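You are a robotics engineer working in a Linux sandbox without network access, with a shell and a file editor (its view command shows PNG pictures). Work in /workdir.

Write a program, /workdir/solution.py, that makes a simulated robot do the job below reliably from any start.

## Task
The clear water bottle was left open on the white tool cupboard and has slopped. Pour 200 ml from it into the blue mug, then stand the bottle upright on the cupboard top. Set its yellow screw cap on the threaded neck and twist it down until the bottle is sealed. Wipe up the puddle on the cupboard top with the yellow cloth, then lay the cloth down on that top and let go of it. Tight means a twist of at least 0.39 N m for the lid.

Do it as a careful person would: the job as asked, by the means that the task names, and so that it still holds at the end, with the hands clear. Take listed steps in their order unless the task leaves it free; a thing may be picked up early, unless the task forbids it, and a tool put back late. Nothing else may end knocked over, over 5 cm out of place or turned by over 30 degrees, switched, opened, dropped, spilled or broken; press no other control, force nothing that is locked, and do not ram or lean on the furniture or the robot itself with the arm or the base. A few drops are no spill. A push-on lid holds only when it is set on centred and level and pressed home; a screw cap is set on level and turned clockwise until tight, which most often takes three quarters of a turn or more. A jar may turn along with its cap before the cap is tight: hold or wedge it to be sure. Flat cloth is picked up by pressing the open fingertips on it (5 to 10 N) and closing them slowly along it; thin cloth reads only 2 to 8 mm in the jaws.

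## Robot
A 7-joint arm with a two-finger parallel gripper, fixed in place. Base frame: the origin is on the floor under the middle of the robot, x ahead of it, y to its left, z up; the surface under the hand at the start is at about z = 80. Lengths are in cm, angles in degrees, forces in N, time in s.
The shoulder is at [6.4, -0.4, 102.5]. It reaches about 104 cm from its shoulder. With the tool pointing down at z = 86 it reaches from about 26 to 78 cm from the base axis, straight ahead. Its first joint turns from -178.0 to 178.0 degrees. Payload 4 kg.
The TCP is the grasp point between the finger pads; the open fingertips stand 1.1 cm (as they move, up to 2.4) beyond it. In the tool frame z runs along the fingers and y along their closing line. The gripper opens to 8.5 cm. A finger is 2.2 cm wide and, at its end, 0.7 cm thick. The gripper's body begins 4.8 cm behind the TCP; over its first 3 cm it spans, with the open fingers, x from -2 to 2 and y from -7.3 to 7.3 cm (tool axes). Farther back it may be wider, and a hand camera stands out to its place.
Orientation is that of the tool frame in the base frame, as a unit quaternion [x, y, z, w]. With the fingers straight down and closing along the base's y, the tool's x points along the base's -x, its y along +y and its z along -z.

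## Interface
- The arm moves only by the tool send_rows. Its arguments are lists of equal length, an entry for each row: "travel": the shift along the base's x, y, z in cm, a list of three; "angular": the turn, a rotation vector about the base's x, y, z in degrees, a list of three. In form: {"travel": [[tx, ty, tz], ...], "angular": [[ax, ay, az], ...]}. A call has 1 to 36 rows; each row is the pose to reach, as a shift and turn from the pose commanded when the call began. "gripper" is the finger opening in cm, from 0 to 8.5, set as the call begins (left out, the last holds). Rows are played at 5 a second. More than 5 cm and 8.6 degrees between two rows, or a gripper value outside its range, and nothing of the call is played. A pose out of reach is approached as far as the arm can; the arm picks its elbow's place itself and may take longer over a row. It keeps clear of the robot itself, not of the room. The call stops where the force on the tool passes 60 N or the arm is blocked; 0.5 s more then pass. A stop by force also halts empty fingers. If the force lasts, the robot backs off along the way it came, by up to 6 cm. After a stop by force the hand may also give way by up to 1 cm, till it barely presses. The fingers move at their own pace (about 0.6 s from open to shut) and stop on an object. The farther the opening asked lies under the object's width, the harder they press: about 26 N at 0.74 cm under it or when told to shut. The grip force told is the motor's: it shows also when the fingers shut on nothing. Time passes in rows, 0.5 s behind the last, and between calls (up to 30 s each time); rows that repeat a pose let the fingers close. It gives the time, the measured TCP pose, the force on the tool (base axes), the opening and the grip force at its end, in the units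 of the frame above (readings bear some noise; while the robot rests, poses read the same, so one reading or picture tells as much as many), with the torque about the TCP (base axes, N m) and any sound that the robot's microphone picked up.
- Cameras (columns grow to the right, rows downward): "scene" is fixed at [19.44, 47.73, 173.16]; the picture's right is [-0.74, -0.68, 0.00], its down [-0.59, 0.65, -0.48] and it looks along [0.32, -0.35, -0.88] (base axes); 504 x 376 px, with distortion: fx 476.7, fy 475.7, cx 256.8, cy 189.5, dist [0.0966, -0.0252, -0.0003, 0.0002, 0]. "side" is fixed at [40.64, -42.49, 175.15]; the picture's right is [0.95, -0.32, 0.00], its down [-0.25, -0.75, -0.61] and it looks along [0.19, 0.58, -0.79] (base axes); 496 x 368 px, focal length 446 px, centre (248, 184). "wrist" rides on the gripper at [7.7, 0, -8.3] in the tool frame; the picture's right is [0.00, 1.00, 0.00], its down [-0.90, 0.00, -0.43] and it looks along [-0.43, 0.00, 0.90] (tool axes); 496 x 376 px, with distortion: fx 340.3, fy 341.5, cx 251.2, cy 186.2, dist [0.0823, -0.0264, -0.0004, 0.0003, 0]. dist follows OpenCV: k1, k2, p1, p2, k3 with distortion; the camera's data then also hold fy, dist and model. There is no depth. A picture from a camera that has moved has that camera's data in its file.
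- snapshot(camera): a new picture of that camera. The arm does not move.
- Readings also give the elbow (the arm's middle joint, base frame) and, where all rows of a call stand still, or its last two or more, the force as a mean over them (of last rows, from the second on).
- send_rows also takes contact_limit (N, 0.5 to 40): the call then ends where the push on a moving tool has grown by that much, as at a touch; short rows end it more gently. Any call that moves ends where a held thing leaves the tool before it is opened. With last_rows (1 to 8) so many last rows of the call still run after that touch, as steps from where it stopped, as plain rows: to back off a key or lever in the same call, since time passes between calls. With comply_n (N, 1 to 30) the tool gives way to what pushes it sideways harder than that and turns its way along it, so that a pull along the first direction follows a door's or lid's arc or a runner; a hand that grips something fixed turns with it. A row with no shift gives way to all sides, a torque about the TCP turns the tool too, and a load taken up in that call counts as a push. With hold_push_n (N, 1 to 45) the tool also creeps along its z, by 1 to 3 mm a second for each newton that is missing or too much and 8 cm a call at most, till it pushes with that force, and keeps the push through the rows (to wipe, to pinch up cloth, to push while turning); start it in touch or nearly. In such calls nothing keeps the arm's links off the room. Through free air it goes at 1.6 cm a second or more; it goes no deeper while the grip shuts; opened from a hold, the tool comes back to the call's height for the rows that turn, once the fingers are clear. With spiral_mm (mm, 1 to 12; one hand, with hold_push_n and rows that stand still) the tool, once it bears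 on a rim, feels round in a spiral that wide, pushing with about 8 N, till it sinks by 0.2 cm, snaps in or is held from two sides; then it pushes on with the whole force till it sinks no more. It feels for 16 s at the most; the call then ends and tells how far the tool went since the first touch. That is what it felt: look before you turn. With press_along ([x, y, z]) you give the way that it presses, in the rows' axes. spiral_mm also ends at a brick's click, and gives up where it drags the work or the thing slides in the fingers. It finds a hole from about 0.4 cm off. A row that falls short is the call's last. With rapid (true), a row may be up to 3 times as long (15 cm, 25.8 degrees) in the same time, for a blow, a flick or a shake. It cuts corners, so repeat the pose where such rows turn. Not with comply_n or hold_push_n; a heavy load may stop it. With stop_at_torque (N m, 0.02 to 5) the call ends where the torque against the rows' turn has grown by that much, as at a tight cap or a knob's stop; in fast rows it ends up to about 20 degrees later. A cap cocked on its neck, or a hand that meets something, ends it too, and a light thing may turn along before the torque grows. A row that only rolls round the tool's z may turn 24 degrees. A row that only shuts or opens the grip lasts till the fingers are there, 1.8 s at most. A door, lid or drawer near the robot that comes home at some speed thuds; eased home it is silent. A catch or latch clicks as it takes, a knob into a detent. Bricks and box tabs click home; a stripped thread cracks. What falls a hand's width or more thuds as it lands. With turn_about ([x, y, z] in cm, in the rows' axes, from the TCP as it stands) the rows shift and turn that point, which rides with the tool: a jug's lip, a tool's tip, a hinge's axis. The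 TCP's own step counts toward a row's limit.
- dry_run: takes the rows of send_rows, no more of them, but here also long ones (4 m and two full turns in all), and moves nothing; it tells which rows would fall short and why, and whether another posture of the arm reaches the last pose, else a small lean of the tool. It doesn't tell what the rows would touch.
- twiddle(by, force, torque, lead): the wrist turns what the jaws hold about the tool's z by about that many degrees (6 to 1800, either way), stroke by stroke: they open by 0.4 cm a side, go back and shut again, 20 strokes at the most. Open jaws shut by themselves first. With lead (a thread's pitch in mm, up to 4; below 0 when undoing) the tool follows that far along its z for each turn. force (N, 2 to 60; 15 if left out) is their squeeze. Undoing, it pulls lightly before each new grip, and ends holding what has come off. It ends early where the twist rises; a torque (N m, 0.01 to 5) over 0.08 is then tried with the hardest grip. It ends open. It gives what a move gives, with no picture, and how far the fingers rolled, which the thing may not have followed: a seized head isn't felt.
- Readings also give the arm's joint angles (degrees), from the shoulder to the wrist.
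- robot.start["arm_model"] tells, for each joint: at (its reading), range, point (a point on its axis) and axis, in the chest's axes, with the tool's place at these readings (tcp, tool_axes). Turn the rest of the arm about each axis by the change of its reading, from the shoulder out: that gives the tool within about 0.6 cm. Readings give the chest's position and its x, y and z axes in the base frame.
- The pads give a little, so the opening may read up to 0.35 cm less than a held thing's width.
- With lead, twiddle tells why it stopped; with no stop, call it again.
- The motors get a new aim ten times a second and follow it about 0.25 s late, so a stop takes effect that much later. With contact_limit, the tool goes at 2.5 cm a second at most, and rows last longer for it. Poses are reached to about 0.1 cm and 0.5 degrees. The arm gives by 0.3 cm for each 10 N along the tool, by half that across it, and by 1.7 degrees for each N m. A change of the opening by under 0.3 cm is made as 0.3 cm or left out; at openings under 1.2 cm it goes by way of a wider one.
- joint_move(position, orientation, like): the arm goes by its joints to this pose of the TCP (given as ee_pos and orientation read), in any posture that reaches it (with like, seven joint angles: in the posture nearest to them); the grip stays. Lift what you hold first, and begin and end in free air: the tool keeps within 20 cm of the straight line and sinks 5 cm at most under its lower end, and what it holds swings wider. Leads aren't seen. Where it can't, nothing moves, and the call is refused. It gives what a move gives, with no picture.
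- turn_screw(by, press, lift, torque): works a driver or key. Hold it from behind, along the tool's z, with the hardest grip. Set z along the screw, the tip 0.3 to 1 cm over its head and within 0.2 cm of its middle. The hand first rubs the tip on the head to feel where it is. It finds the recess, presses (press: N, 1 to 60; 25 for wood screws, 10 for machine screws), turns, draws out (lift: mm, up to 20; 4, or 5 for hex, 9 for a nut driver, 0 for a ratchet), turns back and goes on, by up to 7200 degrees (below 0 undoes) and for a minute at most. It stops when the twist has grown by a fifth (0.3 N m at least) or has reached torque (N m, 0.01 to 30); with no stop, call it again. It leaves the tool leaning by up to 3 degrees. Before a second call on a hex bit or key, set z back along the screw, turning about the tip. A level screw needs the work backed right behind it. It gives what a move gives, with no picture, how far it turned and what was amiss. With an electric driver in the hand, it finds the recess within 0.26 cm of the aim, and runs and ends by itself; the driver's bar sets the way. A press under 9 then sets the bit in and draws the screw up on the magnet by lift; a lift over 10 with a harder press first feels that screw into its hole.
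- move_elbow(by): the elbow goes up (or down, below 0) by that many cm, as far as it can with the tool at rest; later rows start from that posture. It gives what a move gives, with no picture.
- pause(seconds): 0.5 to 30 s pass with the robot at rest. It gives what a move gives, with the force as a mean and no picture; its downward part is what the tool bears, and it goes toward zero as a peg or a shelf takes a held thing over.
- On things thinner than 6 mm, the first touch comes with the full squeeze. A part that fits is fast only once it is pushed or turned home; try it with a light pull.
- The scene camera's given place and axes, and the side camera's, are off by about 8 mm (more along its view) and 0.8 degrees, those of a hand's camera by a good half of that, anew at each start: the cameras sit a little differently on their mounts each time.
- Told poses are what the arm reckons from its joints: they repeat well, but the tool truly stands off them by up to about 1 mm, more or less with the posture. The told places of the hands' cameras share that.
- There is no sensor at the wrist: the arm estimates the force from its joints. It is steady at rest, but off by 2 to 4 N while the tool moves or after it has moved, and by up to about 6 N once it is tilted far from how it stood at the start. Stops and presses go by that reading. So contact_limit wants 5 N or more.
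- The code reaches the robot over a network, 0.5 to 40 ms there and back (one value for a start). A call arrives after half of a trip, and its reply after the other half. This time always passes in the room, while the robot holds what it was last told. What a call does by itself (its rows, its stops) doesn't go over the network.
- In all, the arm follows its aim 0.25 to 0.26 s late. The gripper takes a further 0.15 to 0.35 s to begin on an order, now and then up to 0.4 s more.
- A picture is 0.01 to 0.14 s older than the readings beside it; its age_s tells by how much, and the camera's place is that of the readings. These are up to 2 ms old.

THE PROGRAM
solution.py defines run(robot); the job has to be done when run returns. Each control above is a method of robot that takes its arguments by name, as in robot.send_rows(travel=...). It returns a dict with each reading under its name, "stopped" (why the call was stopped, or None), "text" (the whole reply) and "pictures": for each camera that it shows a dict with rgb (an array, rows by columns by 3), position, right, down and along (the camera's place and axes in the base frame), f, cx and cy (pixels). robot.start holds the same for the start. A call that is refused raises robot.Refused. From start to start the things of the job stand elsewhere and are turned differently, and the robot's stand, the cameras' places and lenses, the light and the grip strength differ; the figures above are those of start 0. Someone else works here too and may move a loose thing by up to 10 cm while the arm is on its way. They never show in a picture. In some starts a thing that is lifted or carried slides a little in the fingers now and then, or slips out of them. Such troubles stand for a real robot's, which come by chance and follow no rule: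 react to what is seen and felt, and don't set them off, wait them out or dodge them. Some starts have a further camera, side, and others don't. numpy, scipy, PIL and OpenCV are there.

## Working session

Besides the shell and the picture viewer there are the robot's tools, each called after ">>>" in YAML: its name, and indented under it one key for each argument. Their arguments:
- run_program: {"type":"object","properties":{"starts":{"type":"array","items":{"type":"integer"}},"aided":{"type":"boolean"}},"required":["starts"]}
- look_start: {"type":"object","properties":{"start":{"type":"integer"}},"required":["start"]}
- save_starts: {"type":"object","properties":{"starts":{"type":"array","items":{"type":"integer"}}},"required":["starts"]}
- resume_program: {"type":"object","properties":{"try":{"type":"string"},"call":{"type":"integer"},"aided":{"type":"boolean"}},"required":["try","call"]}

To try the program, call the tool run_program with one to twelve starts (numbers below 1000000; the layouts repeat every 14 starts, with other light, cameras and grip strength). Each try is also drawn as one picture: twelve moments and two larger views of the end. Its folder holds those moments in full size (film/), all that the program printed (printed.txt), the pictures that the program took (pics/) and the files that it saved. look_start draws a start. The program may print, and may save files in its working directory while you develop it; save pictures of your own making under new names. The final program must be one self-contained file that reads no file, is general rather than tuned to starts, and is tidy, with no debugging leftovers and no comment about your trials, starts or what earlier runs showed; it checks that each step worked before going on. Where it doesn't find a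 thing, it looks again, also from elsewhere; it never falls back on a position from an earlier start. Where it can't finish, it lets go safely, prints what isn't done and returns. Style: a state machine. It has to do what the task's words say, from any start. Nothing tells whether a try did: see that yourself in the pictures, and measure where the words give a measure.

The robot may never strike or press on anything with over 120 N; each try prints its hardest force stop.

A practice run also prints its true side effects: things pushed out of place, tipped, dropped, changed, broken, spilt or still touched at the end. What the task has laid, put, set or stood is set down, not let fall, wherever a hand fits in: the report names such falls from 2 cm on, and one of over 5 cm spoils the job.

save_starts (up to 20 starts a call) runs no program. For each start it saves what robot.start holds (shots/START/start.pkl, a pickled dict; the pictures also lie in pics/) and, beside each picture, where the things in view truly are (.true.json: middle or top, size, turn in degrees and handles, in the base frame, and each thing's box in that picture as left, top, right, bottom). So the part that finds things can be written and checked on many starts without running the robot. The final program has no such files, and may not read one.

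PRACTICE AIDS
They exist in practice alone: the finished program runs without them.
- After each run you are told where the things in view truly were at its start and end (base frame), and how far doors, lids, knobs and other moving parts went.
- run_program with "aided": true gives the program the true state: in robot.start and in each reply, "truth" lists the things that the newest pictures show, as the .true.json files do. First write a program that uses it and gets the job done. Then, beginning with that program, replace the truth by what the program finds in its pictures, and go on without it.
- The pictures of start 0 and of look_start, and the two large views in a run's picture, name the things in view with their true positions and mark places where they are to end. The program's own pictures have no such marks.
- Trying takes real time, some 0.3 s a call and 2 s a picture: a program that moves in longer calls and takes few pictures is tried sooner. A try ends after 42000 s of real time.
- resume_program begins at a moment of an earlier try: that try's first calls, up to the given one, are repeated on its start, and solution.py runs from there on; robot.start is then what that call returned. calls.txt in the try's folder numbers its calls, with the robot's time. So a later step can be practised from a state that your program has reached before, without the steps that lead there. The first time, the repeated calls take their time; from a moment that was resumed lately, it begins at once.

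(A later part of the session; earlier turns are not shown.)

View /workdir/view/a.png

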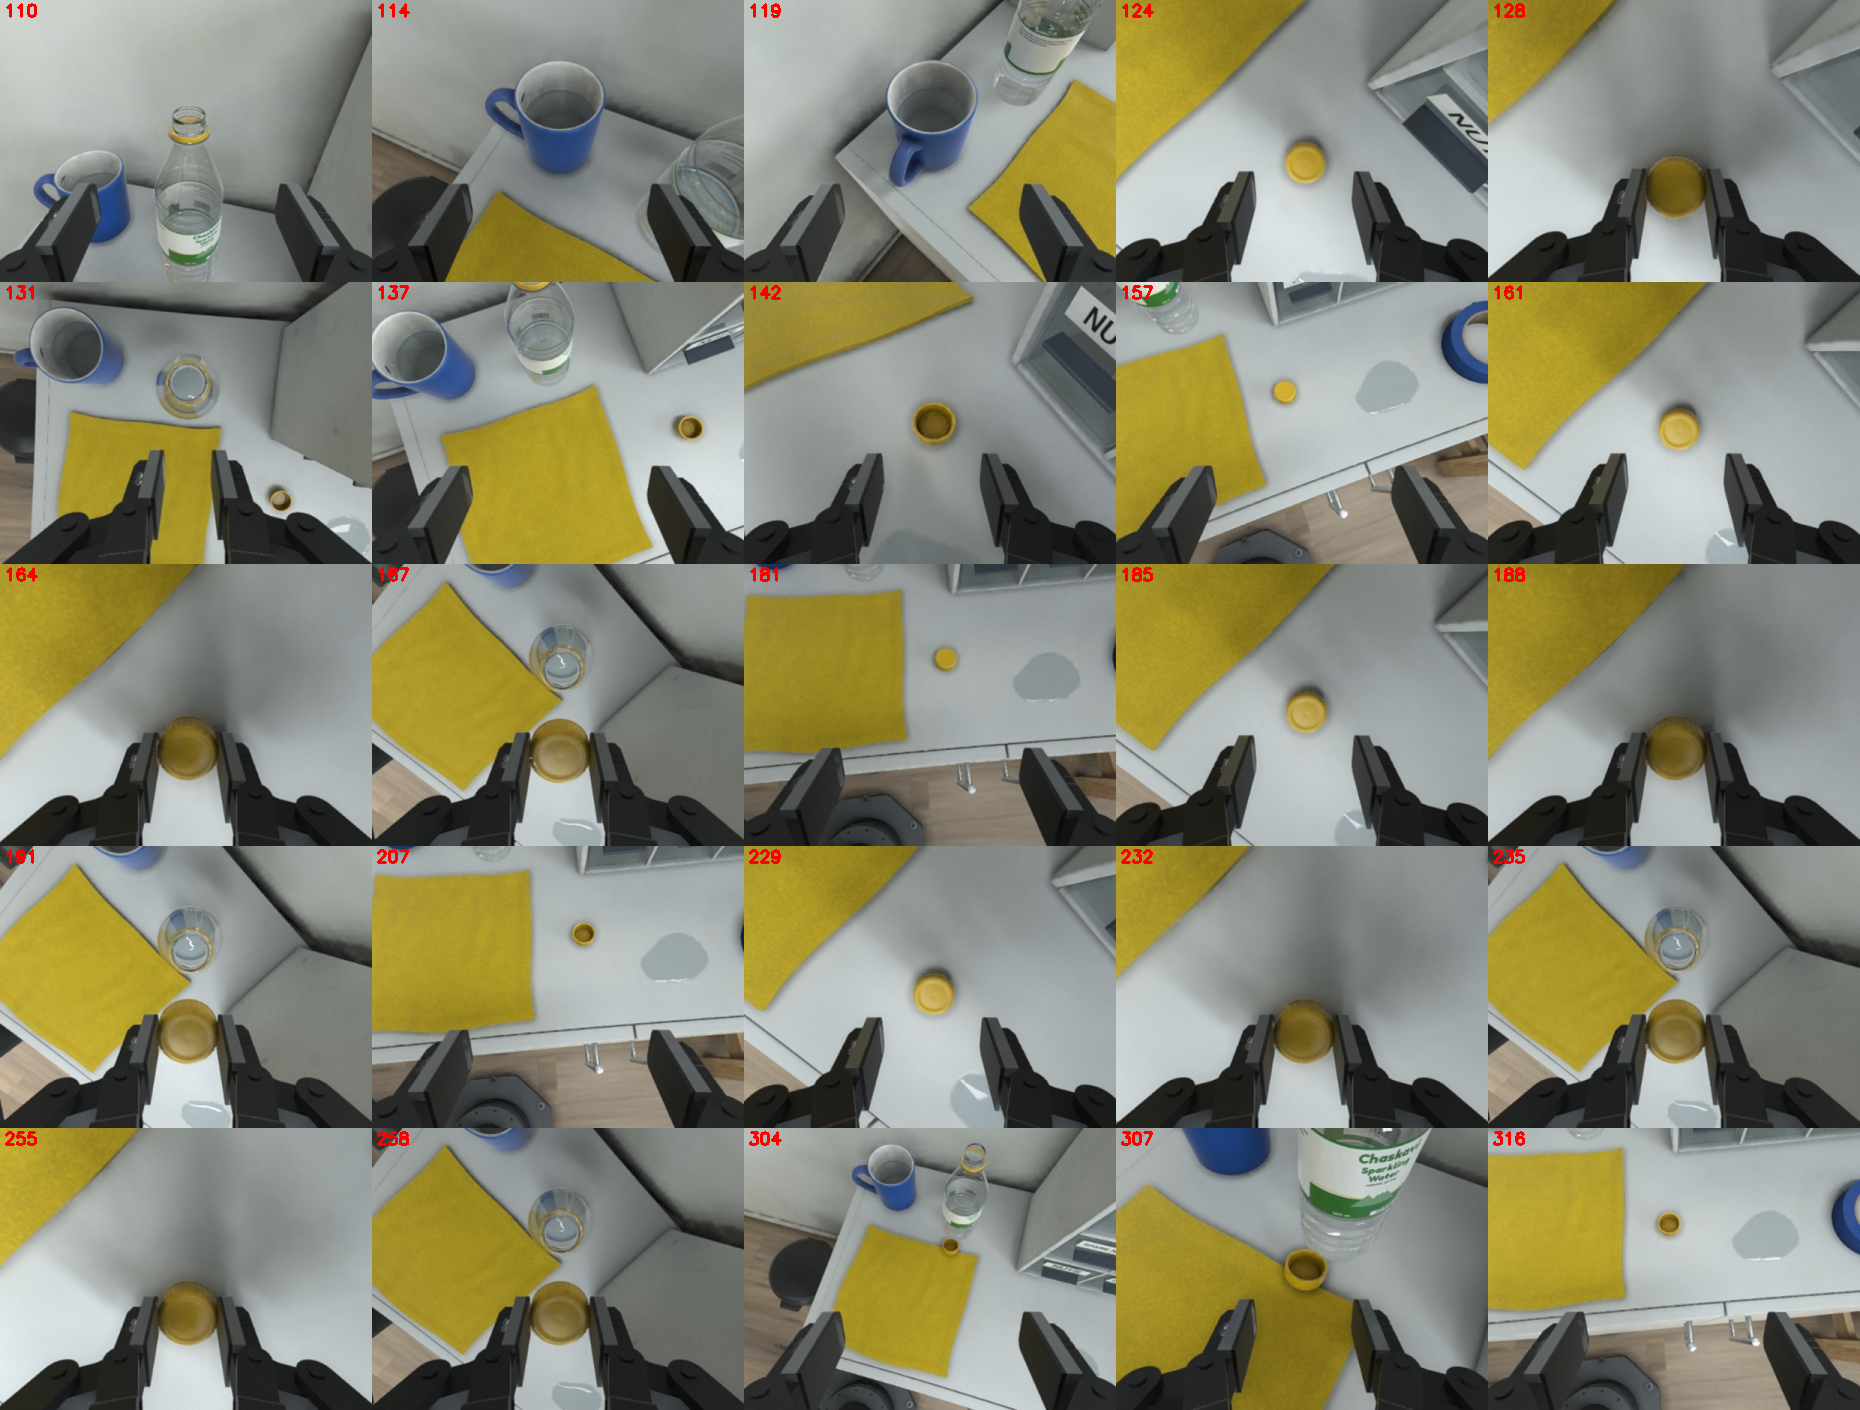

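```bash
cd /workdir && cmp solution.py solution_077.py && echo same && wc -l src/*.py && grep -n "cap_sits_well" -A32 src/p5_job.py | head -150
```

```text
same
   441 src/p1_core.py
   320 src/p2_vision.py
   308 src/p3_eyes.py
   314 src/p4_job.py
   649 src/p5_job.py
  2032 total
381:    def cap_sits_well(self, view):
382-        """Whether the cap is still where it was gripped."""
383-        return self.holds_cap() and (view.yellow * self.cap_look).sum() > 0.9 * (self.cap_look ** 2).sum()
384-
385-    def put_cap_back(self):
386-        """Sets a cap that sits badly in the fingers down again, to take it anew."""
387-        arm = self.arm
388-        if not self.holds_cap():
389-            return self.look_for_cap
390-        arm.move(arm.pose.raised_to(max(arm.pose.height, BOTTLE_HEIGHT + 5)))
391-        arm.move(self.home.raised_to(arm.pose.height))
392-        self.set_down(self.home.height)
393-        if arm.pose.height < BOTTLE_HEIGHT:
394-            arm.grip(4.2)
395-            return self.tip_cap_over
396-        # Something bears this high up if the cap has caught on the neck and has brought the bottle along.
397-        return self.cap_is_on if self.holds_cap() else self.look_for_cap
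398-
399-    def over_neck(self, height):
400-        """Tool pose that holds the cap's underside at that height on the bottle's axis."""
401-        axes = pointing(self.stroke.heading, 90 - self.stroke.lean)
402-        return Pose(at_height(self.room.places["bottle"], height) - axes @ self.cap_in_hand, axes)
403-
404-    def set_cap(self):
405-        arm, aimed_at = self.arm, self.room.places["bottle"]
406-        for pose in self.moves.neck_views(self.over_neck(0).R):
407-            arm.move(pose)
408-            view = self.eyes.look(skip=("cap",))
409-            if "bottle" in view.found or not self.holds_cap():
410-                break
411-        if "bottle" not in view.found or apart(self.room.places["bottle"], aimed_at) > 1.5:
412-            return self.put_cap_back
413:        if not self.cap_sits_well(view):
414-            return self.put_cap_back
415-        if self.tap_cap_on():
416-            return self.cap_is_on
417-        arm.move(arm.pose.moved(2 * UP))
418-        return self.set_cap if self.visits["set_cap"] % 2 else self.put_cap_back
419-
420-    def tap_cap_on(self, cell=0.03):
421-        """The cap has under a millimetre of play, and rubbing it round only drags the bottle along. So it
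422-        is tapped on the rim, each time where the neck most likely is, until it sinks; False if it does not."""
423-        arm, foot = self.arm, self.room.places["bottle"]
424-        x, y = np.mgrid[-0.6:0.6:cell, -0.6:0.6:cell]
425-        chance = (0.15 ** 2 + x * x + y * y) ** -2
426-
427-        def underside():
428-            return arm.pose.to_base(self.cap_in_hand) - foot
429-
430-        def tap(shift, rim):
431-            above = self.over_neck(rim + 0.35).moved(shift)
432-            arm.move(arm.pose.raised_to(max(arm.pose.height, above.height)), above, above, step=1.5)
433-            arm.touch(-1.25 * UP, limit=5, step=0.125)
434-
435-        tap(0.5 * direction(self.stroke.heading), BOTTLE_HEIGHT + 0.3)  # off the middle, to feel the rim's height
436-        arm.press(6, -UP, rows=4)
437-        self.unload(-UP)
438-        rims = [underside()[2]]
439-        for _ in range(self.TAPS):
440-            if not self.holds_cap() or abs(rims[-1] - BOTTLE_HEIGHT) > 0.8:
441-                break
442-            likeliest, rim = cv2.GaussianBlur(chance, (0, 0), 0.05 / cell).argmax(), np.median(rims[-5:])
443-            tap([x.flat[likeliest], y.flat[likeliest], 0], max(rim, rims[-1]))
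444-            if underside()[2] < rim - 0.12:
445-                arm.press(8, -UP)
```

View /workdir/view/ends.png

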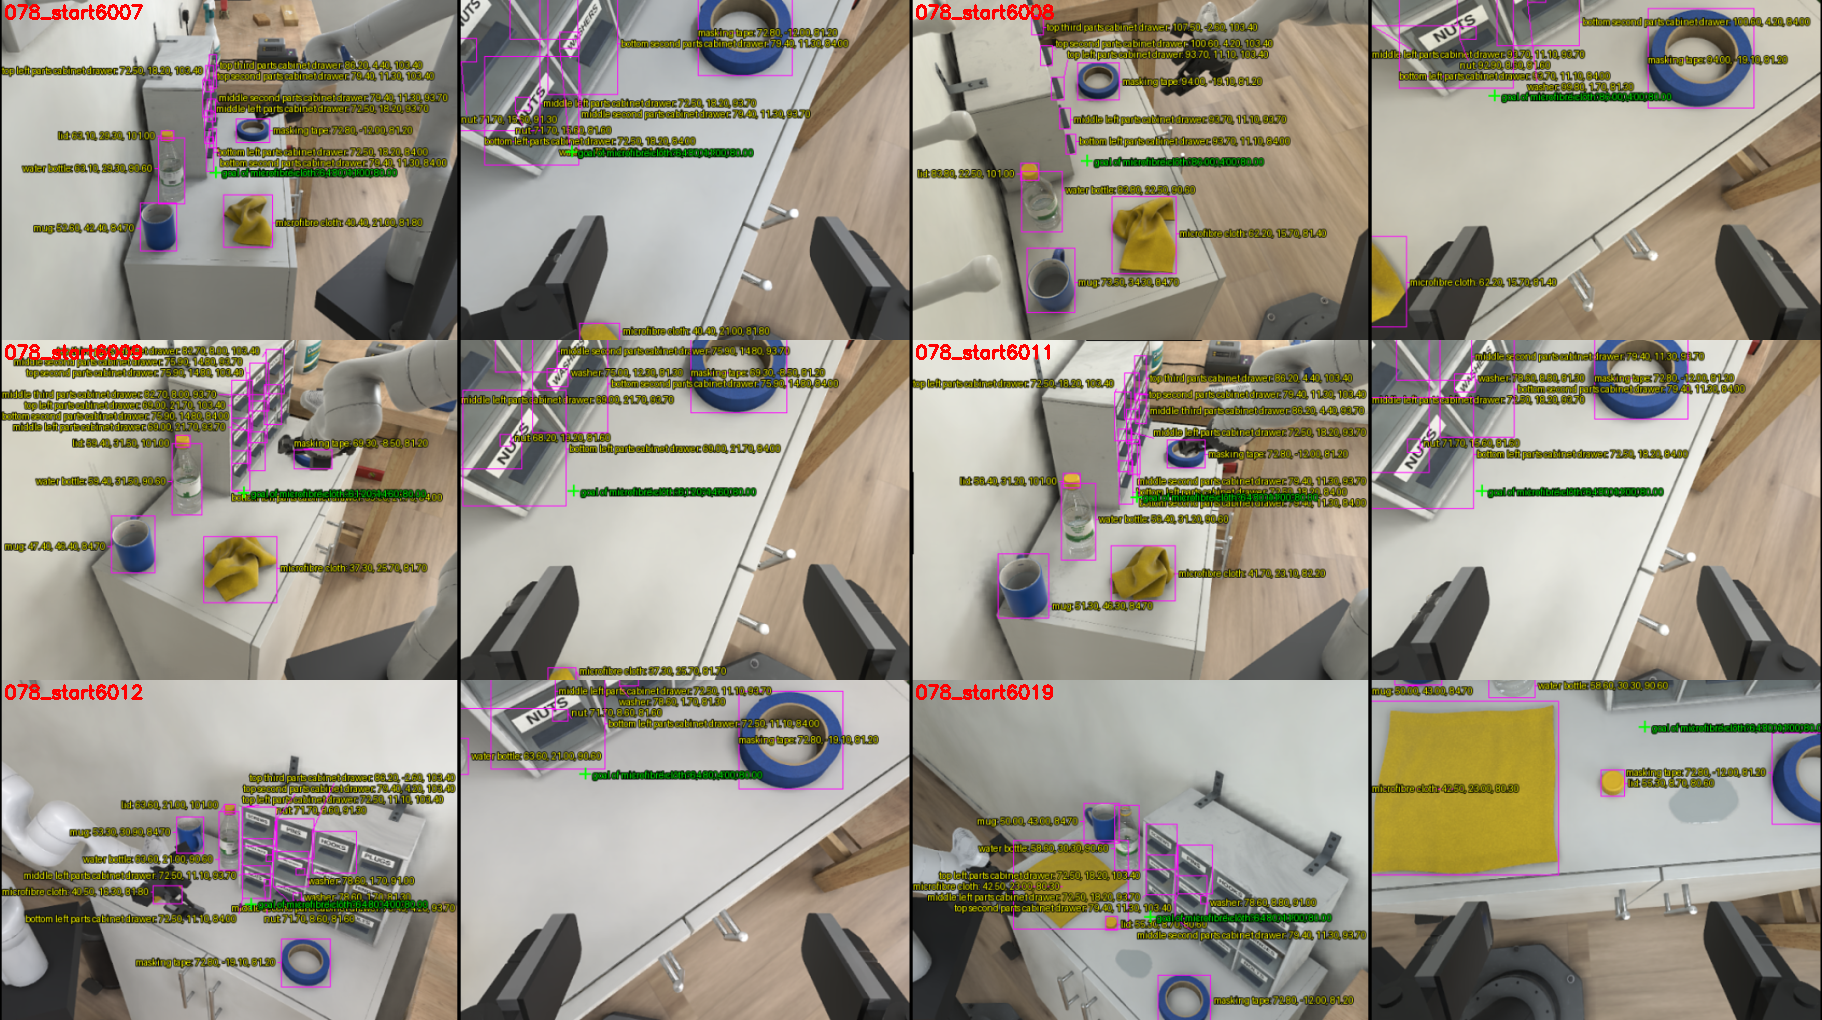

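```bash
cd /workdir && sed -n 1,110p src/p5_job.py && echo ...... && sed -n 270,385p src/p5_job.py
```

```text
from p4_job import *


# ------------------------------------------------------------------- the job

class Job:
    """The state machine. Each state is a method that returns the next one, or None at the end."""
    VISITS = 15  # to one state, at most
    WEIGHINGS = 4  # between two steps of the tilt
    FIRST_ML = 70  # of the step that starts the flow, at most
    TAPS = 30  # of the cap on the neck after one look, at most
    PUSHES = 21.0, 24.0, 27.0, 30.0, 33.0  # N of the bottle into the corner, while its cap is twisted

    def __init__(self, robot):
        self.refused = robot.Refused
        self.arm, self.room = Arm(robot), Room()
        self.eyes = Eyes(robot, self.arm, self.room)
        self.moves = Moves(self.arm, Kinematics(robot.start), self.room)
        self.visits = Counter()
        self.to_do = ["pour the water", "stand the bottle up", "seal the bottle", "wipe up the puddle",
                      "lay the cloth down"]
        self.held = None  # name of what is in the fingers
        self.home = None  # tool pose at which that was picked up
        self.confirmed = False  # whether a thing hidden from the last look was then seen in its place from elsewhere
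        self.to_pour = True  # whether the mug is known to need more
        self.flow = Flow(*USUAL_FILL)
        self.in_mug = 0.0
        self.stroke = None  # of the hand on the cap
        self.cap_in_hand = None  # middle of its underside, in the tool frame
        self.cap_look = None  # its yellow in the hand camera's picture
        self.cap_home = None  # where it lay
        self.wedge = None  # the way into the corner
        self.tightness = 0.0  # the greatest twist that the cap has taken

    def run(self):
        state = self.survey
        try:
            while state:
                self.visits[state.__name__] += 1
                if self.visits[state.__name__] > self.VISITS:
                    raise Stuck(f"the step '{state.__name__}' keeps failing")
                state = state()
        except Exception as trouble:  # whatever it is, nothing may stay in the hand
            print(f"Stopped: {trouble}.")
            self.let_go()
        print(f"Not done: {', '.join(self.to_do)}." if self.to_do else "The job is done.")

    def finished(self, step):
        if step in self.to_do:
            self.to_do.remove(step)

    def let_go(self):
        """Puts what is held back where it came from, and takes the hand away."""
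        arm = self.arm
        with suppress(self.refused):
            if self.held:
                arm.move(self.home.raised_to(max(arm.pose.height, self.home.height + 2)), step=1.5, contact_limit=15)
                self.set_down(self.home.height + (2.0 if self.held == "cloth" else 0.0))
                arm.grip(min(arm.width + 2.5, 8.5))
            arm.move(arm.pose.moved(-6 * arm.pose.R[:, 2]), contact_limit=10)

    # ---------------------------------------------------- getting about, looking

    @staticmethod
    def need(plan, aim):
        if plan is None:
            raise Stuck(f"the arm finds no way to {aim}")
        return plan

    def travel(self, plan, opening):
        """Takes the empty hand to where a plan begins."""
        arm, kinematics = self.arm, self.moves.kinematics
        route = self.moves.planner.joint_route(arm.joints, plan.joints, arm.width)
        for pose, joints in zip([*map(kinematics.pose, route[:-1]), plan.path[0]], route):
            try:
                arrived = arm.swing(pose, joints)
            except self.refused:
                arrived = arm.play([*map(kinematics.pose, np.linspace(arm.joints, joints, 20)[1:-1]), pose, pose],
                                   contact_limit=20)
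            if not arrived:
                raise Stuck("the arm was stopped on its way")
        if abs(opening - arm.width) > 0.3:
            arm.grip(opening, rows=2)

    def look_at(self, target, distance, turn=-15, pitch=62, roll=0):
        self.travel(self.need(self.moves.view(self.eyes.pose_for, target, distance, turn, pitch, roll), "look"), 8.5)
        return self.eyes.look()

    def search(self, name):
        """Looks for a thing where it was last, then all over the top; gives the picture that shows it."""
        last, height = self.room.place_of(name), dict(bottle=16.0, mug=5.0).get(name, 0.0)
        spots = [] if last is None else [(last + height * UP, 50 if name == "cloth" else 36, -20, 70)]
        spots += [(self.room.point(u, v, height / 2), 50, turn, 70)
                  for u, v, turn in ((-22, 5, 0), (-2, -8, -30), (-14, 10, -50), (-26, -8, 20), (20, -8, -45))]
        for spot in spots:
            view = self.look_at(*spot)
            if name in view.found:
                return view
        raise Stuck(f"the {name} is nowhere to be seen")

    def find(self, name):
        """Looks for a thing from here, and else from elsewhere."""
        if name not in self.eyes.look().found:
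            self.search(name)

    def last_look(self, name, aimed_at):
        """The small shift that a thing needs after one more look, or None if it has to be planned for anew."""
        before = dict(self.room.places)
        if name not in self.eyes.look().found and not self.confirmed:
            self.search(name)
......
                step = np.interp(amount, flow.outcomes(steps, 3.8, caution=1), steps)
                rows = int(np.ceil(step / flow.ON))
                tilt, weighings = turn(np.linspace(tilt, tilt + step, rows + 1)[1:], rows), 0
            else:
                arm.rest()
                flow.weighed(arm.force[2], true_tilt(), arm.time)
                weighings += 1
        wait = np.abs(flow.outcomes(0, flow.ROW * np.arange(7)) - wanted).argmin()
        return turn([tilt] * wait + [tilt - flow.BACK * row for row in range(1, 7)], 6)

    def stand_bottle(self):
        plan = self.need(self.moves.stand(), "stand the bottle up")
        if not self.carry(plan.detail):
            return self.save_bottle
        self.set_down(plan.path[0].height)
        self.leave_bottle()
        return self.take_bottle if self.to_pour or self.room.bottle_may_lean() else self.check_mug

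    def check_mug(self):
        """Reads the mug's level until two views agree; what is missing is poured after."""
        reckoned, readings = self.in_mug, []
        for turn, pitch in ((10, 54), (-35, 58), (-60, 52), (35, 62)):
            view = self.look_at(at_height(self.room.places["mug"], 7), 24, turn, pitch)
            reading = water_in_mug(view if "mug" in view.found else self.search("mug"))
            if reading is None:
                continue
            if agreeing := [other for other in readings if abs(other - reading) < 6]:
                self.in_mug = np.mean([reading, *agreeing])
                break
            readings.append(reading)
        if self.in_mug < TARGET_ML - 8 and self.visits["check_mug"] < 4:
            self.eyes.renew_fixed()
            self.eyes.learn_blue()
            self.to_pour, self.flow = True, self.flow.renewed(self.in_mug - reckoned)
            return self.take_bottle
        self.finished("stand the bottle up")
        if abs(self.in_mug - TARGET_ML) < 20:
            self.finished("pour the water")
        print(f"The mug holds {self.in_mug:.0f} ml.")
        return self.take_cap

    # ----------------------------------------------------------------- capping

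    def take_cap(self):
        if self.room.cap_lies_open:
            return self.turn_cap_over
        arm, aimed_at = self.arm, self.room.places["cap"]
        plan = self.need(self.moves.pick_cap(), "pick the cap up")
        self.travel(plan, CAP_OPENING)
        shift = self.last_look("cap", aimed_at)
        if shift is None or self.room.cap_lies_open:
            return self.take_cap
        grip, high, self.stroke = plan.detail
        grip = grip.moved(shift)
        arm.move(grip.moved(1.5 * UP), grip.moved(0.5 * UP), grip, grip, step=2.0)
        arm.settle_at(grip)
        arm.grip(2.5)
        self.held, self.home, self.cap_home = "cap", grip, self.room.places["cap"]
        self.cap_in_hand = arm.pose.to_local(self.cap_home) * [1, 0, 1]
        view = self.eyes.snap()
        self.cap_look = view.yellow * view.paint(cylinder(self.cap_home, CAP_RADIUS + 0.3, CAP_HEIGHT + 0.3, -0.1))
        if not self.holds_cap():
            return self.tip_cap_over if arm.width < 2 * CAP_RADIUS else self.look_for_cap
        self.eyes.forget("cap")
        arm.move(grip.moved(2 * UP), high)
        return self.set_cap

    def tip_cap_over(self):
        """A cap that gives trouble may stand on its edge between the fingers; a light brush lays it flat."""
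        if plan := self.moves.brush():
            self.arm.move(*plan.path, step=0.5, contact_limit=8)
        return self.look_for_cap

    def turn_cap_over(self):
        """Turns a cap that has fallen with its open side up, by way of its edge."""
        arm, aimed_at = self.arm, self.room.places["cap"]
        plan = self.need(self.moves.turn_over(), "turn the cap over")
        self.travel(plan, CAP_OPENING)
        shift = self.last_look("cap", aimed_at)
        if shift is None or not self.room.cap_lies_open:
            return self.take_cap
        grip, first, back, second = plan.detail
        grip = grip.moved(shift)
        for reach, turn in (([grip.moved(-1.5 * grip.R[:, 2]), grip], first), (back, second)):
            arm.move(*reach, reach[-1], step=1.5)
            arm.settle_at(reach[-1])
            arm.grip(2.5)
            self.held, self.home = "cap", reach[-1]
            if not self.holds_cap():
                break
            arm.move(*turn, turn[-1], step=1.5)
            if not self.holds_cap():
                break
            arm.settle_at(turn[-1])
            arm.grip(4.2)
        return self.look_for_cap

    def look_for_cap(self):
        """Takes the hand away from a cap that it has put down or lost."""
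        arm = self.arm
        self.eyes.forget("cap")
        self.room.places["cap"] = at_height(arm.pose.to_base([0, 0, fingertip(arm.width)]), 0)
        arm.grip(CAP_OPENING)
        self.held = None
        arm.move(arm.pose.moved(5 * UP))
        self.search("cap")
        return self.take_cap

    def holds_cap(self):
        return 2.85 < self.arm.width < 3.45

    def cap_sits_well(self, view):
        """Whether the cap is still where it was gripped."""
        return self.holds_cap() and (view.yellow * self.cap_look).sum() > 0.9 * (self.cap_look ** 2).sum()

    def put_cap_back(self):
```

```bash
cd /workdir && grep -n "class View" -A110 src/p1_core.py src/p2_vision.py | cut -d- -f2- | head -170; cat dev/pics.py; cat runs/078_start6019/printed.txt | tail -30; ls runs/078_start6019; ls runs/078_start6019/pics | head -150 | tr '\n' ' '
```

```text
src/p2_vision.py:6:class View:
7-    """A picture with its camera (x right, y down, z along) and its colours."""
8-
9-    def __init__(self, picture):
10-        axes = np.column_stack([picture["right"], picture["down"], picture["along"]])
11-        self.told = Pose(np.array(picture["position"], float), Rotation.from_matrix(axes).as_matrix())
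12-        self.camera = self.told
13-        self.lens = np.array([[picture["f"], 0, picture["cx"]],
14-                              [0, picture.get("fy", picture["f"]), picture["cy"]], [0, 0, 1]], float)
15-        self.distortion = np.array(picture.get("dist", np.zeros(5)), float)
16-        rgb = np.asarray(picture["rgb"], np.float32) + 4
17-        grey = rgb[(rgb.min(2) > 0.7 * rgb.max(2)) & (rgb.min(2) > 60) & (rgb.max(2) < 254)]
18-        cast = np.median(grey / grey.mean(1, keepdims=True), axis=0) if len(grey) > 500 else np.ones(3)
19-        self.rgb = rgb / cast.astype(np.float32)
20-        red, green, blue = self.rgb.transpose(2, 0, 1)
21-        brightest = np.maximum(self.rgb.max(2), 45)
22-        yellowness = (np.minimum(red, green) - blue) / brightest
23-        self.yellow = np.clip((yellowness - 0.2) / 0.25, 0, 1)
24-        self.pale_yellow = np.clip((yellowness - 0.11) / 0.2, 0, 1)  # thin things blur into what is behind them
25-        self.blue = np.clip(((blue - np.maximum(red, 0.7 * green)) / brightest - 0.25) / 0.25, 0, 1)
26-        self.blueness = cv2.GaussianBlur(np.log(blue / red), (0, 0), 0.8)
27-        self.light = np.log(self.rgb.mean(2))
28-        self.tint = np.log((green + blue) / (2 * red))  # water is a little blue-green
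29-        self.clear = np.ones(red.shape, np.float32)  # 0 where the hand is in the way
30-        self.found = {}  # name -> place of each thing that shows
31-
32-    @cached_property
33-    def amber(self):
34-        """The yellow without the cloth, which has a very even hue; the cap's is a little off it."""
35-        _, labels, stats, _ = cv2.connectedComponentsWithStats(np.uint8(self.yellow > 0.1))
36-        cloth = (labels > 0) & (stats[labels, cv2.CC_STAT_AREA] > 4000)
37-        if not cloth.any():
38-            return self.yellow
39-        hue = cv2.GaussianBlur(np.log(self.rgb[..., 0] / self.rgb[..., 1]), (0, 0), 1.5)
40-        unlike = np.clip(np.abs(hue - np.median(hue[cloth])) / 0.011 - 1, 0, 1) * self.yellow
41-        return np.where(cloth, cv2.morphologyEx(unlike, cv2.MORPH_OPEN, np.ones((9, 9))), self.yellow)
42-
43-    def project(self, points):
44-        """Pixels of points in the base frame; far outside for what is beside or behind the camera."""
45-        x, y, z = np.moveaxis(self.camera.to_local(points), -1, 0)
46-        outside = np.hypot(x, y) > 1.3 * z
47-        x, y = x / np.maximum(z, 1e-6), y / np.maximum(z, 1e-6)
48-        k1, k2, p1, p2, k3 = self.distortion
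49-        r2 = np.minimum(x * x + y * y, 2.0)
50-        gain = 1 + r2 * (k1 + r2 * (k2 + r2 * k3))
51-        column = x * gain + 2 * p1 * x * y + p2 * (r2 + 2 * x * x)
52-        row = y * gain + 2 * p2 * x * y + p1 * (r2 + 2 * y * y)
53-        pixels = np.stack([column, row], -1) * np.diag(self.lens)[:2] + self.lens[:2, 2]
54-        return np.where(outside[..., None], np.clip(pixels * 3, -3000, 3000) - (z <= 0)[..., None] * 9000, pixels)
55-
56-    def slopes(self, pixels):
57-        """Rays through pixels in the camera's axes, each with z = 1."""
58-        flat = cv2.undistortPoints(np.array(pixels, float).reshape(-1, 1, 2), self.lens, self.distortion)[:, 0]
59-        return np.column_stack([flat, np.ones(len(flat))])
60-
61-    def on_level(self, pixels, height):
62-        """Where the rays through pixels meet a level above the cupboard top."""
63-        rays = self.slopes(pixels) @ self.camera.R.T
64-        return self.camera.p + rays * ((TOP + height - self.camera.p[2]) / rays[:, 2:])
65-
66-    def sample(self, image, points):
67-        """An image's values at a table of points, NaN where they do not show."""
68-        pixels = self.project(points).astype(np.float32)
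69-        return cv2.remap(np.where(self.clear > 0, image, np.float32(np.nan)), pixels[..., 0], pixels[..., 1],
70-                         cv2.INTER_LINEAR, borderValue=np.nan)
71-
72-    def paint(self, points):
73-        """Mask of the convex body with these corners."""
74-        mask = np.zeros(self.clear.shape, np.uint8)
75-        hull = cv2.convexHull(np.round(self.project(points) * 16).astype(np.int32))
76-        return cv2.fillConvexPoly(mask, hull, 255, cv2.LINE_AA, 4).astype(np.float32) / 255
77-
78-    def hide_fingers(self, tool, opening):
79-        half, tip = opening / 2, fingertip(opening)
80-        for side in (-1, 1):
81-            corners = [(x * wide, side * (half + y), z) for x in (-1, 1)
82-                       for wide, z, out in ((1.5, tip + 0.3, 1.2), (1.7, -1.5, 2.4), (2.2, -3.0, 2.8))
83-                       for y in (-0.35, out)]
84-            self.clear[self.paint(tool.to_base(corners)) > 0] = 0
85-
86-
87-# Round things: colour, radius, heights of the coloured part's foot and top, radius of the
88-# opening on top, and the least fit at which the thing counts as seen.
89-Shape = namedtuple("Shape", "colour radius low high mouth least")
90-SHAPES = dict(
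91-    cap=Shape("amber", CAP_RADIUS - 0.03, 0.0, CAP_HEIGHT - 0.05, 0.0, 0.45),
92-    bottle=Shape("pale_yellow", RING_RADIUS, RING_HEIGHT, RING_HEIGHT + 0.45, 1.3, 0.25),
93-    mug=Shape("blue", MUG_RADIUS, 0.2, MUG_HEIGHT, 3.6, 0.35),
94-    tape=Shape("blue", TAPE_RADIUS, 0.0, TAPE_HEIGHT, 4.1, 0.55))
95-CAPPED = Shape("yellow", CAP_RADIUS - 0.03, RING_HEIGHT, CAP_SEAT + CAP_HEIGHT - 0.05, 0.0, 0.45)
96-
97-
98-def match_shape(view, shape, foot, telling=1.0):
99-    """Slides a round thing's outline over its colour; gives how well it fits and where its foot is.
100-
101-    Only the telling part of the picture counts, as yellow does not show against the cloth."""
102-    middle = (shape.low + shape.high) / 2
103-    colour = getattr(view, shape.colour) * view.clear * telling
104-    for reach in (0.8, 0.25, 0.1):
105-        anchor = view.project(at_height(foot, middle))
106-        size = view.lens[0, 0] * shape.radius / np.linalg.norm(at_height(foot, middle) - view.camera.p)
107-        ends = cylinder(foot, shape.radius, shape.high, shape.low)
108-        body = view.paint(ends)
109-        if not 3 < size < 150 or body.sum() < 20:
110-            return 0.0, foot
111-        coloured = body * (1 - view.paint(circle(at_height(foot, shape.high), shape.mouth)) * (shape.mouth > 0))
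112-        width = 2 * int(max(2, size / 4)) + 1
113-        around = cv2.dilate(body, cv2.getStructuringElement(cv2.MORPH_ELLIPSE, (width, width))) - coloured
114-        x, y, w, h = cv2.boundingRect(np.uint8(coloured + around > 0))
115-        pad = int(max(3, reach * size))
116-        window = np.pad(colour, pad)[y:y + h + 2 * pad, x:x + w + 2 * pad]
"""pics.py run name scale cols n n n : montage of the snapshots at these calls"""
import sys,cv2,numpy as np
from calls import load
d=load(sys.argv[1]); sc=float(sys.argv[3]); cols=int(sys.argv[4]); ims=[]
for n in map(int,sys.argv[5:]):
    c=d['calls'][n-1]; im=np.ascontiguousarray(np.asarray(c['pic']['rgb'])[...,::-1]); im=cv2.resize(im,(int(496*sc),int(376*sc)),interpolation=cv2.INTER_CUBIC)
    cv2.putText(im,str(n),(4,16),0,0.55,(0,0,255),2); ims.append(im)
while len(ims)%cols: ims.append(ims[0]*0)
cv2.imwrite('/workdir/view/%s.png'%sys.argv[2],np.vstack([np.hstack(ims[i:i+cols]) for i in range(0,len(ims),cols)]))
The mug holds 201 ml.
Stopped: the step 'take_cap' keeps failing.
Not done: seal the bottle, wipe up the puddle, lay the cloth down.
calls.txt
film
film.png
pics
printed.txt
solution.py
000_scene.json 000_scene.png 000_side.json 000_side.png 000_wrist.json 000_wrist.png 003_wrist.json 003_wrist.png 005_wrist.json 005_wrist.png 008_wrist.json 008_wrist.png 012_wrist.json 012_wrist.png 013_scene.json 013_scene.png 014_side.json 014_side.png 022_wrist.json 022_wrist.png 028_wrist.json 028_wrist.png 030_wrist.json 030_wrist.png 032_wrist.json 032_wrist.png 035_wrist.json 035_wrist.png 036_scene.json 036_scene.png 037_side.json 037_side.png 050_wrist.json 050_wrist.png 053_wrist.json 053_wrist.png 060_wrist.json 060_wrist.png 064_wrist.json 064_wrist.png 069_wrist.json 069_wrist.png 070_scene.json 070_scene.png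 071_side.json 071_side.png 078_wrist.json 078_wrist.png 084_wrist.json 084_wrist.png 086_wrist.json 086_wrist.png 088_wrist.json 088_wrist.png 091_wrist.json 091_wrist.png 093_wrist.json 093_wrist.png 094_scene.json 094_scene.png 095_side.json 095_side.png 103_wrist.json 103_wrist.png 105_wrist.json 105_wrist.png 110_wrist.json 110_wrist.png 114_wrist.json 114_wrist.png 119_wrist.json 119_wrist.png 124_wrist.json 124_wrist.png 128_wrist.json 128_wrist.png 131_wrist.json 131_wrist.png 137_wrist.json 137_wrist.png 142_wrist.json 142_wrist.png 157_wrist.json 157_wrist.png 161_wrist.json 161_wrist.png 164_wrist.json 164_wrist.png 167_wrist.json 167_wrist.png 181_wrist.json 181_wrist.png 185_wrist.json 185_wrist.png 188_wrist.json 188_wrist.png 191_wrist.json 191_wrist.png 207_wrist.json 207_wrist.png 211_wrist.json 211_wrist.png 225_wrist.json 225_wrist.png 229_wrist.json 229_wrist.png 232_wrist.json 232_wrist.png 235_wrist.json 235_wrist.png 249_wrist.json 249_wrist.png 252_wrist.json 252_wrist.png 255_wrist.json 255_wrist.png 258_wrist.json 258_wrist.png 272_wrist.json 272_wrist.png 275_wrist.json 275_wrist.png 278_wrist.json 278_wrist.png 281_wrist.json 281_wrist.png 295_wrist.json 295_wrist.png 299_wrist.json 299_wrist.png 302_wrist.json 302_wrist.png 304_wrist.json 304_wrist.png 307_wrist.json 307_wrist.png 316_wrist.json 316_wrist.png 320_wrist.json 320_wrist.png 334_wrist.json 334_wrist.png 337_wrist.json 337_wrist.png 341_wrist.json 341_wrist.png 344_wrist.json 344_wrist.png 357_wrist.json 357_wrist.png 
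```

```bash
cd /workdir && sed -n 120,200p runs/078_start6019/calls.txt | cut -c1-170; cat runs/078_start6019/pics/164_wrist.json; cat src/p3_eyes.py | sed -n 1,170p
```

```text
120 199.3 s send_rows
121 200.2 s send_rows
122 202.0 s send_rows
123 206.7 s send_rows
124 208.9 s send_rows
125 213.8 s send_rows
126 215.6 s send_rows
127 216.5 s send_rows
128 220.8 s joint_move
129 222.1 s send_rows
130 222.1 s snapshot
131 224.9 s joint_move
132 226.4 s send_rows
133 226.4 s snapshot
134 228.3 s send_rows
135 230.7 s send_rows
136 230.8 s snapshot
137 233.5 s send_rows
138 235.5 s send_rows
139 235.5 s snapshot
140 236.4 s send_rows
141 238.3 s send_rows
142 245.8 s send_rows
143 253.2 s send_rows
144 260.5 s send_rows
145 262.7 s send_rows
146 265.2 s send_rows
147 266.9 s send_rows
148 268.0 s send_rows
149 270.9 s joint_move
150 272.2 s send_rows
151 272.2 s snapshot
152 275.1 s joint_move
153 276.4 s send_rows
154 276.4 s snapshot
155 278.3 s send_rows
156 280.5 s send_rows
157 280.6 s snapshot
158 283.5 s send_rows
159 285.5 s send_rows
160 285.6 s snapshot
161 286.5 s send_rows
162 288.6 s send_rows
163 296.1 s send_rows
164 303.5 s send_rows
165 307.0 s send_rows
166 311.1 s send_rows
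167 312.3 s send_rows
168 314.1 s send_rows
169 316.6 s send_rows
170 318.1 s send_rows
171 319.1 s send_rows
172 321.9 s joint_move
173 323.4 s send_rows
174 323.4 s snapshot
175 337.4 s joint_move
176 338.8 s send_rows
177 338.8 s snapshot
178 340.7 s send_rows
179 342.4 s send_rows
180 348.5 s send_rows
181 350.2 s send_rows
182 355.0 s send_rows
183 356.7 s send_rows
184 362.0 s send_rows
185 363.8 s send_rows
186 365.5 s send_rows
187 366.4 s send_rows
188 372.6 s joint_move
189 374.0 s send_rows
190 374.0 s snapshot
191 377.4 s joint_move
192 378.9 s send_rows
193 379.0 s snapshot
194 380.8 s send_rows
195 382.6 s send_rows
196 382.6 s snapshot
197 385.4 s send_rows
198 387.5 s send_rows
199 387.6 s snapshot
200 388.4 s send_rows
{"position": [54.48, 16.45, 92.1], "right": [1.0, -0.001, -0.0024], "down": [-0.0004, -0.9621, 0.2727], "along": [-0.0026, -0.2727, -0.9621], "f": 340.3, "cx": 251.2, "cy": 186.2, "fy": 341.5, "dist": [0.0823, -0.0264, -0.0004, 0.0003, 0], "model": "radial", "age_s": 0.043}from p2_vision import *


class Eyes:
    """Takes pictures and keeps the room up to date. The sightings of things that
    stand still also tell how the hand camera really sits on its mount."""

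    def __init__(self, robot, arm, room):
        self.robot, self.arm, self.room = robot, arm, room
        self.shapes = dict(SHAPES)
        self.fixed = {name: View(picture) for name, picture in robot.start["pictures"].items() if name != "wrist"}
        self.known_blue = dict.fromkeys(self.fixed, False)
        self.learn_blue()
        self.error = np.zeros(6)  # shift and turn of the hand camera, in its own axes
        self.views = []
        self.tracks = []  # one for each stay of a thing at one place
        self.current = {}  # name -> its present track
        first = self._hand_view(robot.start["pictures"]["wrist"])
        self.mount = Pose(arm.pose.to_local(first.told.p), arm.pose.R.T @ first.told.R)

    def _hand_view(self, picture):
        view = View(picture)
        view.camera = self._corrected(view.told, self.error)
        view.hide_fingers(self.arm.pose, self.arm.width)
        self.views.append(view)
        return view

    @staticmethod
    def _corrected(told, error):
        return Pose(told.to_base(error[:3]), told.R @ Rotation.from_rotvec(error[3:], degrees=True).as_matrix())

    def pose_for(self, target, heading, pitch, distance, roll=0.0):
        """Tool pose from which the camera sees a target a little above the picture's middle."""
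        along = direction(heading, pitch)
        x, y, z = pointing(heading, pitch + 6).T
        axes = rotation(along, roll) @ np.column_stack([y, -x, z]) @ self.mount.R.T
        return Pose(target - distance * along - axes @ self.mount.p, axes)

    def snap(self):
        return self._hand_view(self.robot.snapshot(camera="wrist")["pictures"]["wrist"])

    def look(self, skip=()):
        """Takes a picture with the hand camera and notes the things in it."""
        view = self.snap()
        self.note(view, skip)
        return view

    def note(self, view, skip=()):
        """Enters what a picture shows; a thing that is off its old line of sight has been moved."""
        for name, foot in self._round_things(view, skip).items():
            shape, track = self.shapes[name], self.current.get(name)
            anchor = at_height(foot, (shape.low + shape.high) / 2)
            ray = anchor - view.camera.p
            leeway = 0.4 + np.linalg.norm(ray) / 50
            if not track or np.linalg.norm(np.cross(track["anchor"] - anchor, unit(ray))) > leeway:
                track = self.current[name] = dict(anchor=anchor, sightings=[])
                self.tracks.append(track)
            track["sightings"].append((view.told, unit(ray @ view.camera.R)))
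            view.found[name] = foot
        self._adjust()
        if "mug" in view.found:
            self._note_handle(view)
        if "cap" in view.found:
            self.room.cap_lies_open = cap_lies_open(view, CLOTH_HEIGHT * self.room.on_cloth(view.found["cap"]))
        self._note_cloth(view)
        self._note_puddle(view)

    def forget(self, name):
        """Drops what is known of a thing's place."""
        for table in (self.current, self.room.places, self.room.outlines):
            table.pop(name, None)

    def is_sure_of(self, name):
        """Whether two pictures have shown a round thing at the same place."""
        return name in self.current and len(self.current[name]["sightings"]) > 1

    def _round_things(self, view, skip):
        """The round things that show: each is tried where it was, and on the patches of its colour."""
        guesses = [(name, foot) for name, foot in self.room.places.items() if name in self.shapes]
        for name, shape in self.shapes.items():
            for outline in blobs(getattr(view, shape.colour) * view.clear > 0.4, 25)[:8]:
                guess = view.on_level((outline.min(0) + outline.max(0)) / 2, (shape.low + shape.high) / 2)[0]
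                width = np.ptp(outline, axis=0).max() * view.camera.to_local(guess)[2] / view.lens[0, 0]
                strayed = self.is_sure_of(name) and apart(guess, self.room.places[name]) > 15
                if 0.6 < width / (2 * shape.radius) < 2.2 and self.room.on_top(guess, -4.0) and not strayed:
                    guesses.append((name, guess))
        matches = [(*self._match(view, name, guess), name) for name, guess in guesses if name not in skip]
        things, taken = {}, np.zeros_like(view.clear)
        for fit, foot, name in sorted(matches, key=lambda match: -match[0]):
            shape = self.shapes[name]
            if fit > shape.least and name not in things:
                body = view.paint(cylinder(foot, shape.radius, shape.high, shape.low)) * getattr(view, shape.colour)
                if (body * taken).sum() < 0.5 * body.sum():
                    things[name], taken = foot, np.maximum(taken, body > 0)
        return things

    def _match(self, view, name, guess):
        if name == "mug":
            return match_mug(view, guess)
        if name == "cap" and self.room.on_cloth(guess):
            return match_cap_on_cloth(view, guess)
        tellings = [1.0]
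        if name == "bottle":
            tellings.append(1 - cv2.dilate(view.paint(self.room.outlines["cloth"]), np.ones((9, 9))))
        return max((match_shape(view, self.shapes[name], guess, each) for each in tellings), key=itemgetter(0))

    def _adjust(self):
        """Fits the camera's mounting error and the things' places to all sightings."""
        if not self.tracks:
            return
        index, told, rays = zip(*[(i, told, ray) for i, track in enumerate(self.tracks)
                                  for told, ray in track["sightings"]])
        eyes, axes = np.array([pose.p for pose in told]), np.array([pose.R for pose in told])
        anchors = np.array([track["anchor"] for track in self.tracks])

        def misses(guess):
            anchors[:, :2] = guess[6:].reshape(-1, 2)
            offsets = np.einsum("nij,ni->nj", axes, anchors[list(index)] - eyes) - guess[:3]
            offsets = offsets @ Rotation.from_rotvec(guess[3:6], degrees=True).as_matrix()
            noise = 0.04 + 0.0015 * offsets[:, 2:]
            return np.concatenate([(np.cross(offsets, rays) / noise).ravel(), guess[:3] / 0.4, guess[3:6] / 0.4])

        fit = least_squares(misses, np.concatenate([self.error, anchors[:, :2].ravel()]), loss="soft_l1", f_scale=2)
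        self.error = fit.x[:6]
        for track, place in zip(self.tracks, fit.x[6:].reshape(-1, 2)):
            track["anchor"][:2] = place
        for view in self.views:
            view.camera = self._corrected(view.told, self.error)
        self.room.places.update({name: at_height(track["anchor"], 0) for name, track in self.current.items()})

    def _note_handle(self, view):
        """Votes for the heading of the mug's handle: blue beside the mug's own outline."""
        foot = self.room.places["mug"]
        body = view.paint(cylinder(foot, MUG_RADIUS + 0.4, MUG_HEIGHT))
        headings = np.arange(0, 360, 10)
        bow = [(5.0, 8.0), (6.2, 7.6), (7.1, 6.4), (7.2, 5.0), (6.5, 3.6), (5.2, 2.7)]
        points = np.array([[at_height(foot + out * direction(heading), h) for out, h in bow] for heading in headings])
        votes = np.nansum(view.sample((view.blue - 0.5) * (1 - body), points), axis=1)
        track = self.current["mug"]
        track["votes"] = track.get("votes", 0) + votes + (np.roll(votes, 1) + np.roll(votes, -1)) / 2
        self.room.handle = headings[track["votes"].argmax()]

    def _note_cloth(self, view):
        """Takes the cloth's outline from a picture that shows all of it."""
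        outlines = blobs(view.yellow * view.clear > 0.5, 1500)
        if outlines:
            inner = cv2.erode(view.clear, np.ones((5, 5)), borderValue=0)
            outline = view.on_level(cv2.approxPolyDP(outlines[0], 1.5, True)[:, 0], 0.4)
            if (len(outline) > 2 and area_of(outline) > 50 and self.room.on_top(middle_of(outline))
                    and inner[outlines[0][:, 1], outlines[0][:, 0]].mean() > 0.93):
                self.room.outlines["cloth"] = outline
                view.found["cloth"] = middle_of(outline)

    def _note_puddle(self, view):
        """Keeps the largest wet patch seen, as a picture may show only a part of it."""
        patches = wet_patches(view, self.room)
        if patches:
            self.room.outlines["puddle"] = max(patches[0], self.room.outlines.get("puddle", patches[0]), key=area_of)
            view.found["puddle"] = middle_of(patches[0])

    def guess_cupboard(self):
        """Places the cupboard roughly, starting from the cloth on it; False if no picture shows the cloth."""
        views = [*self.fixed.values(), *self.views]
        outlines = [view.on_level(outline, 0.4) for view in views for outline in blobs(view.yellow > 0.5, 400)[:1]]
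        outlines = [outline for outline in outlines if 100 < area_of(outline) < 900]
        if not outlines:
            return False
        self.room.outlines["cloth"] = max(outlines, key=area_of)
        self.room.frame = frame_at(search_furniture(views, middle_of(self.room.outlines["cloth"])))
        return True
```

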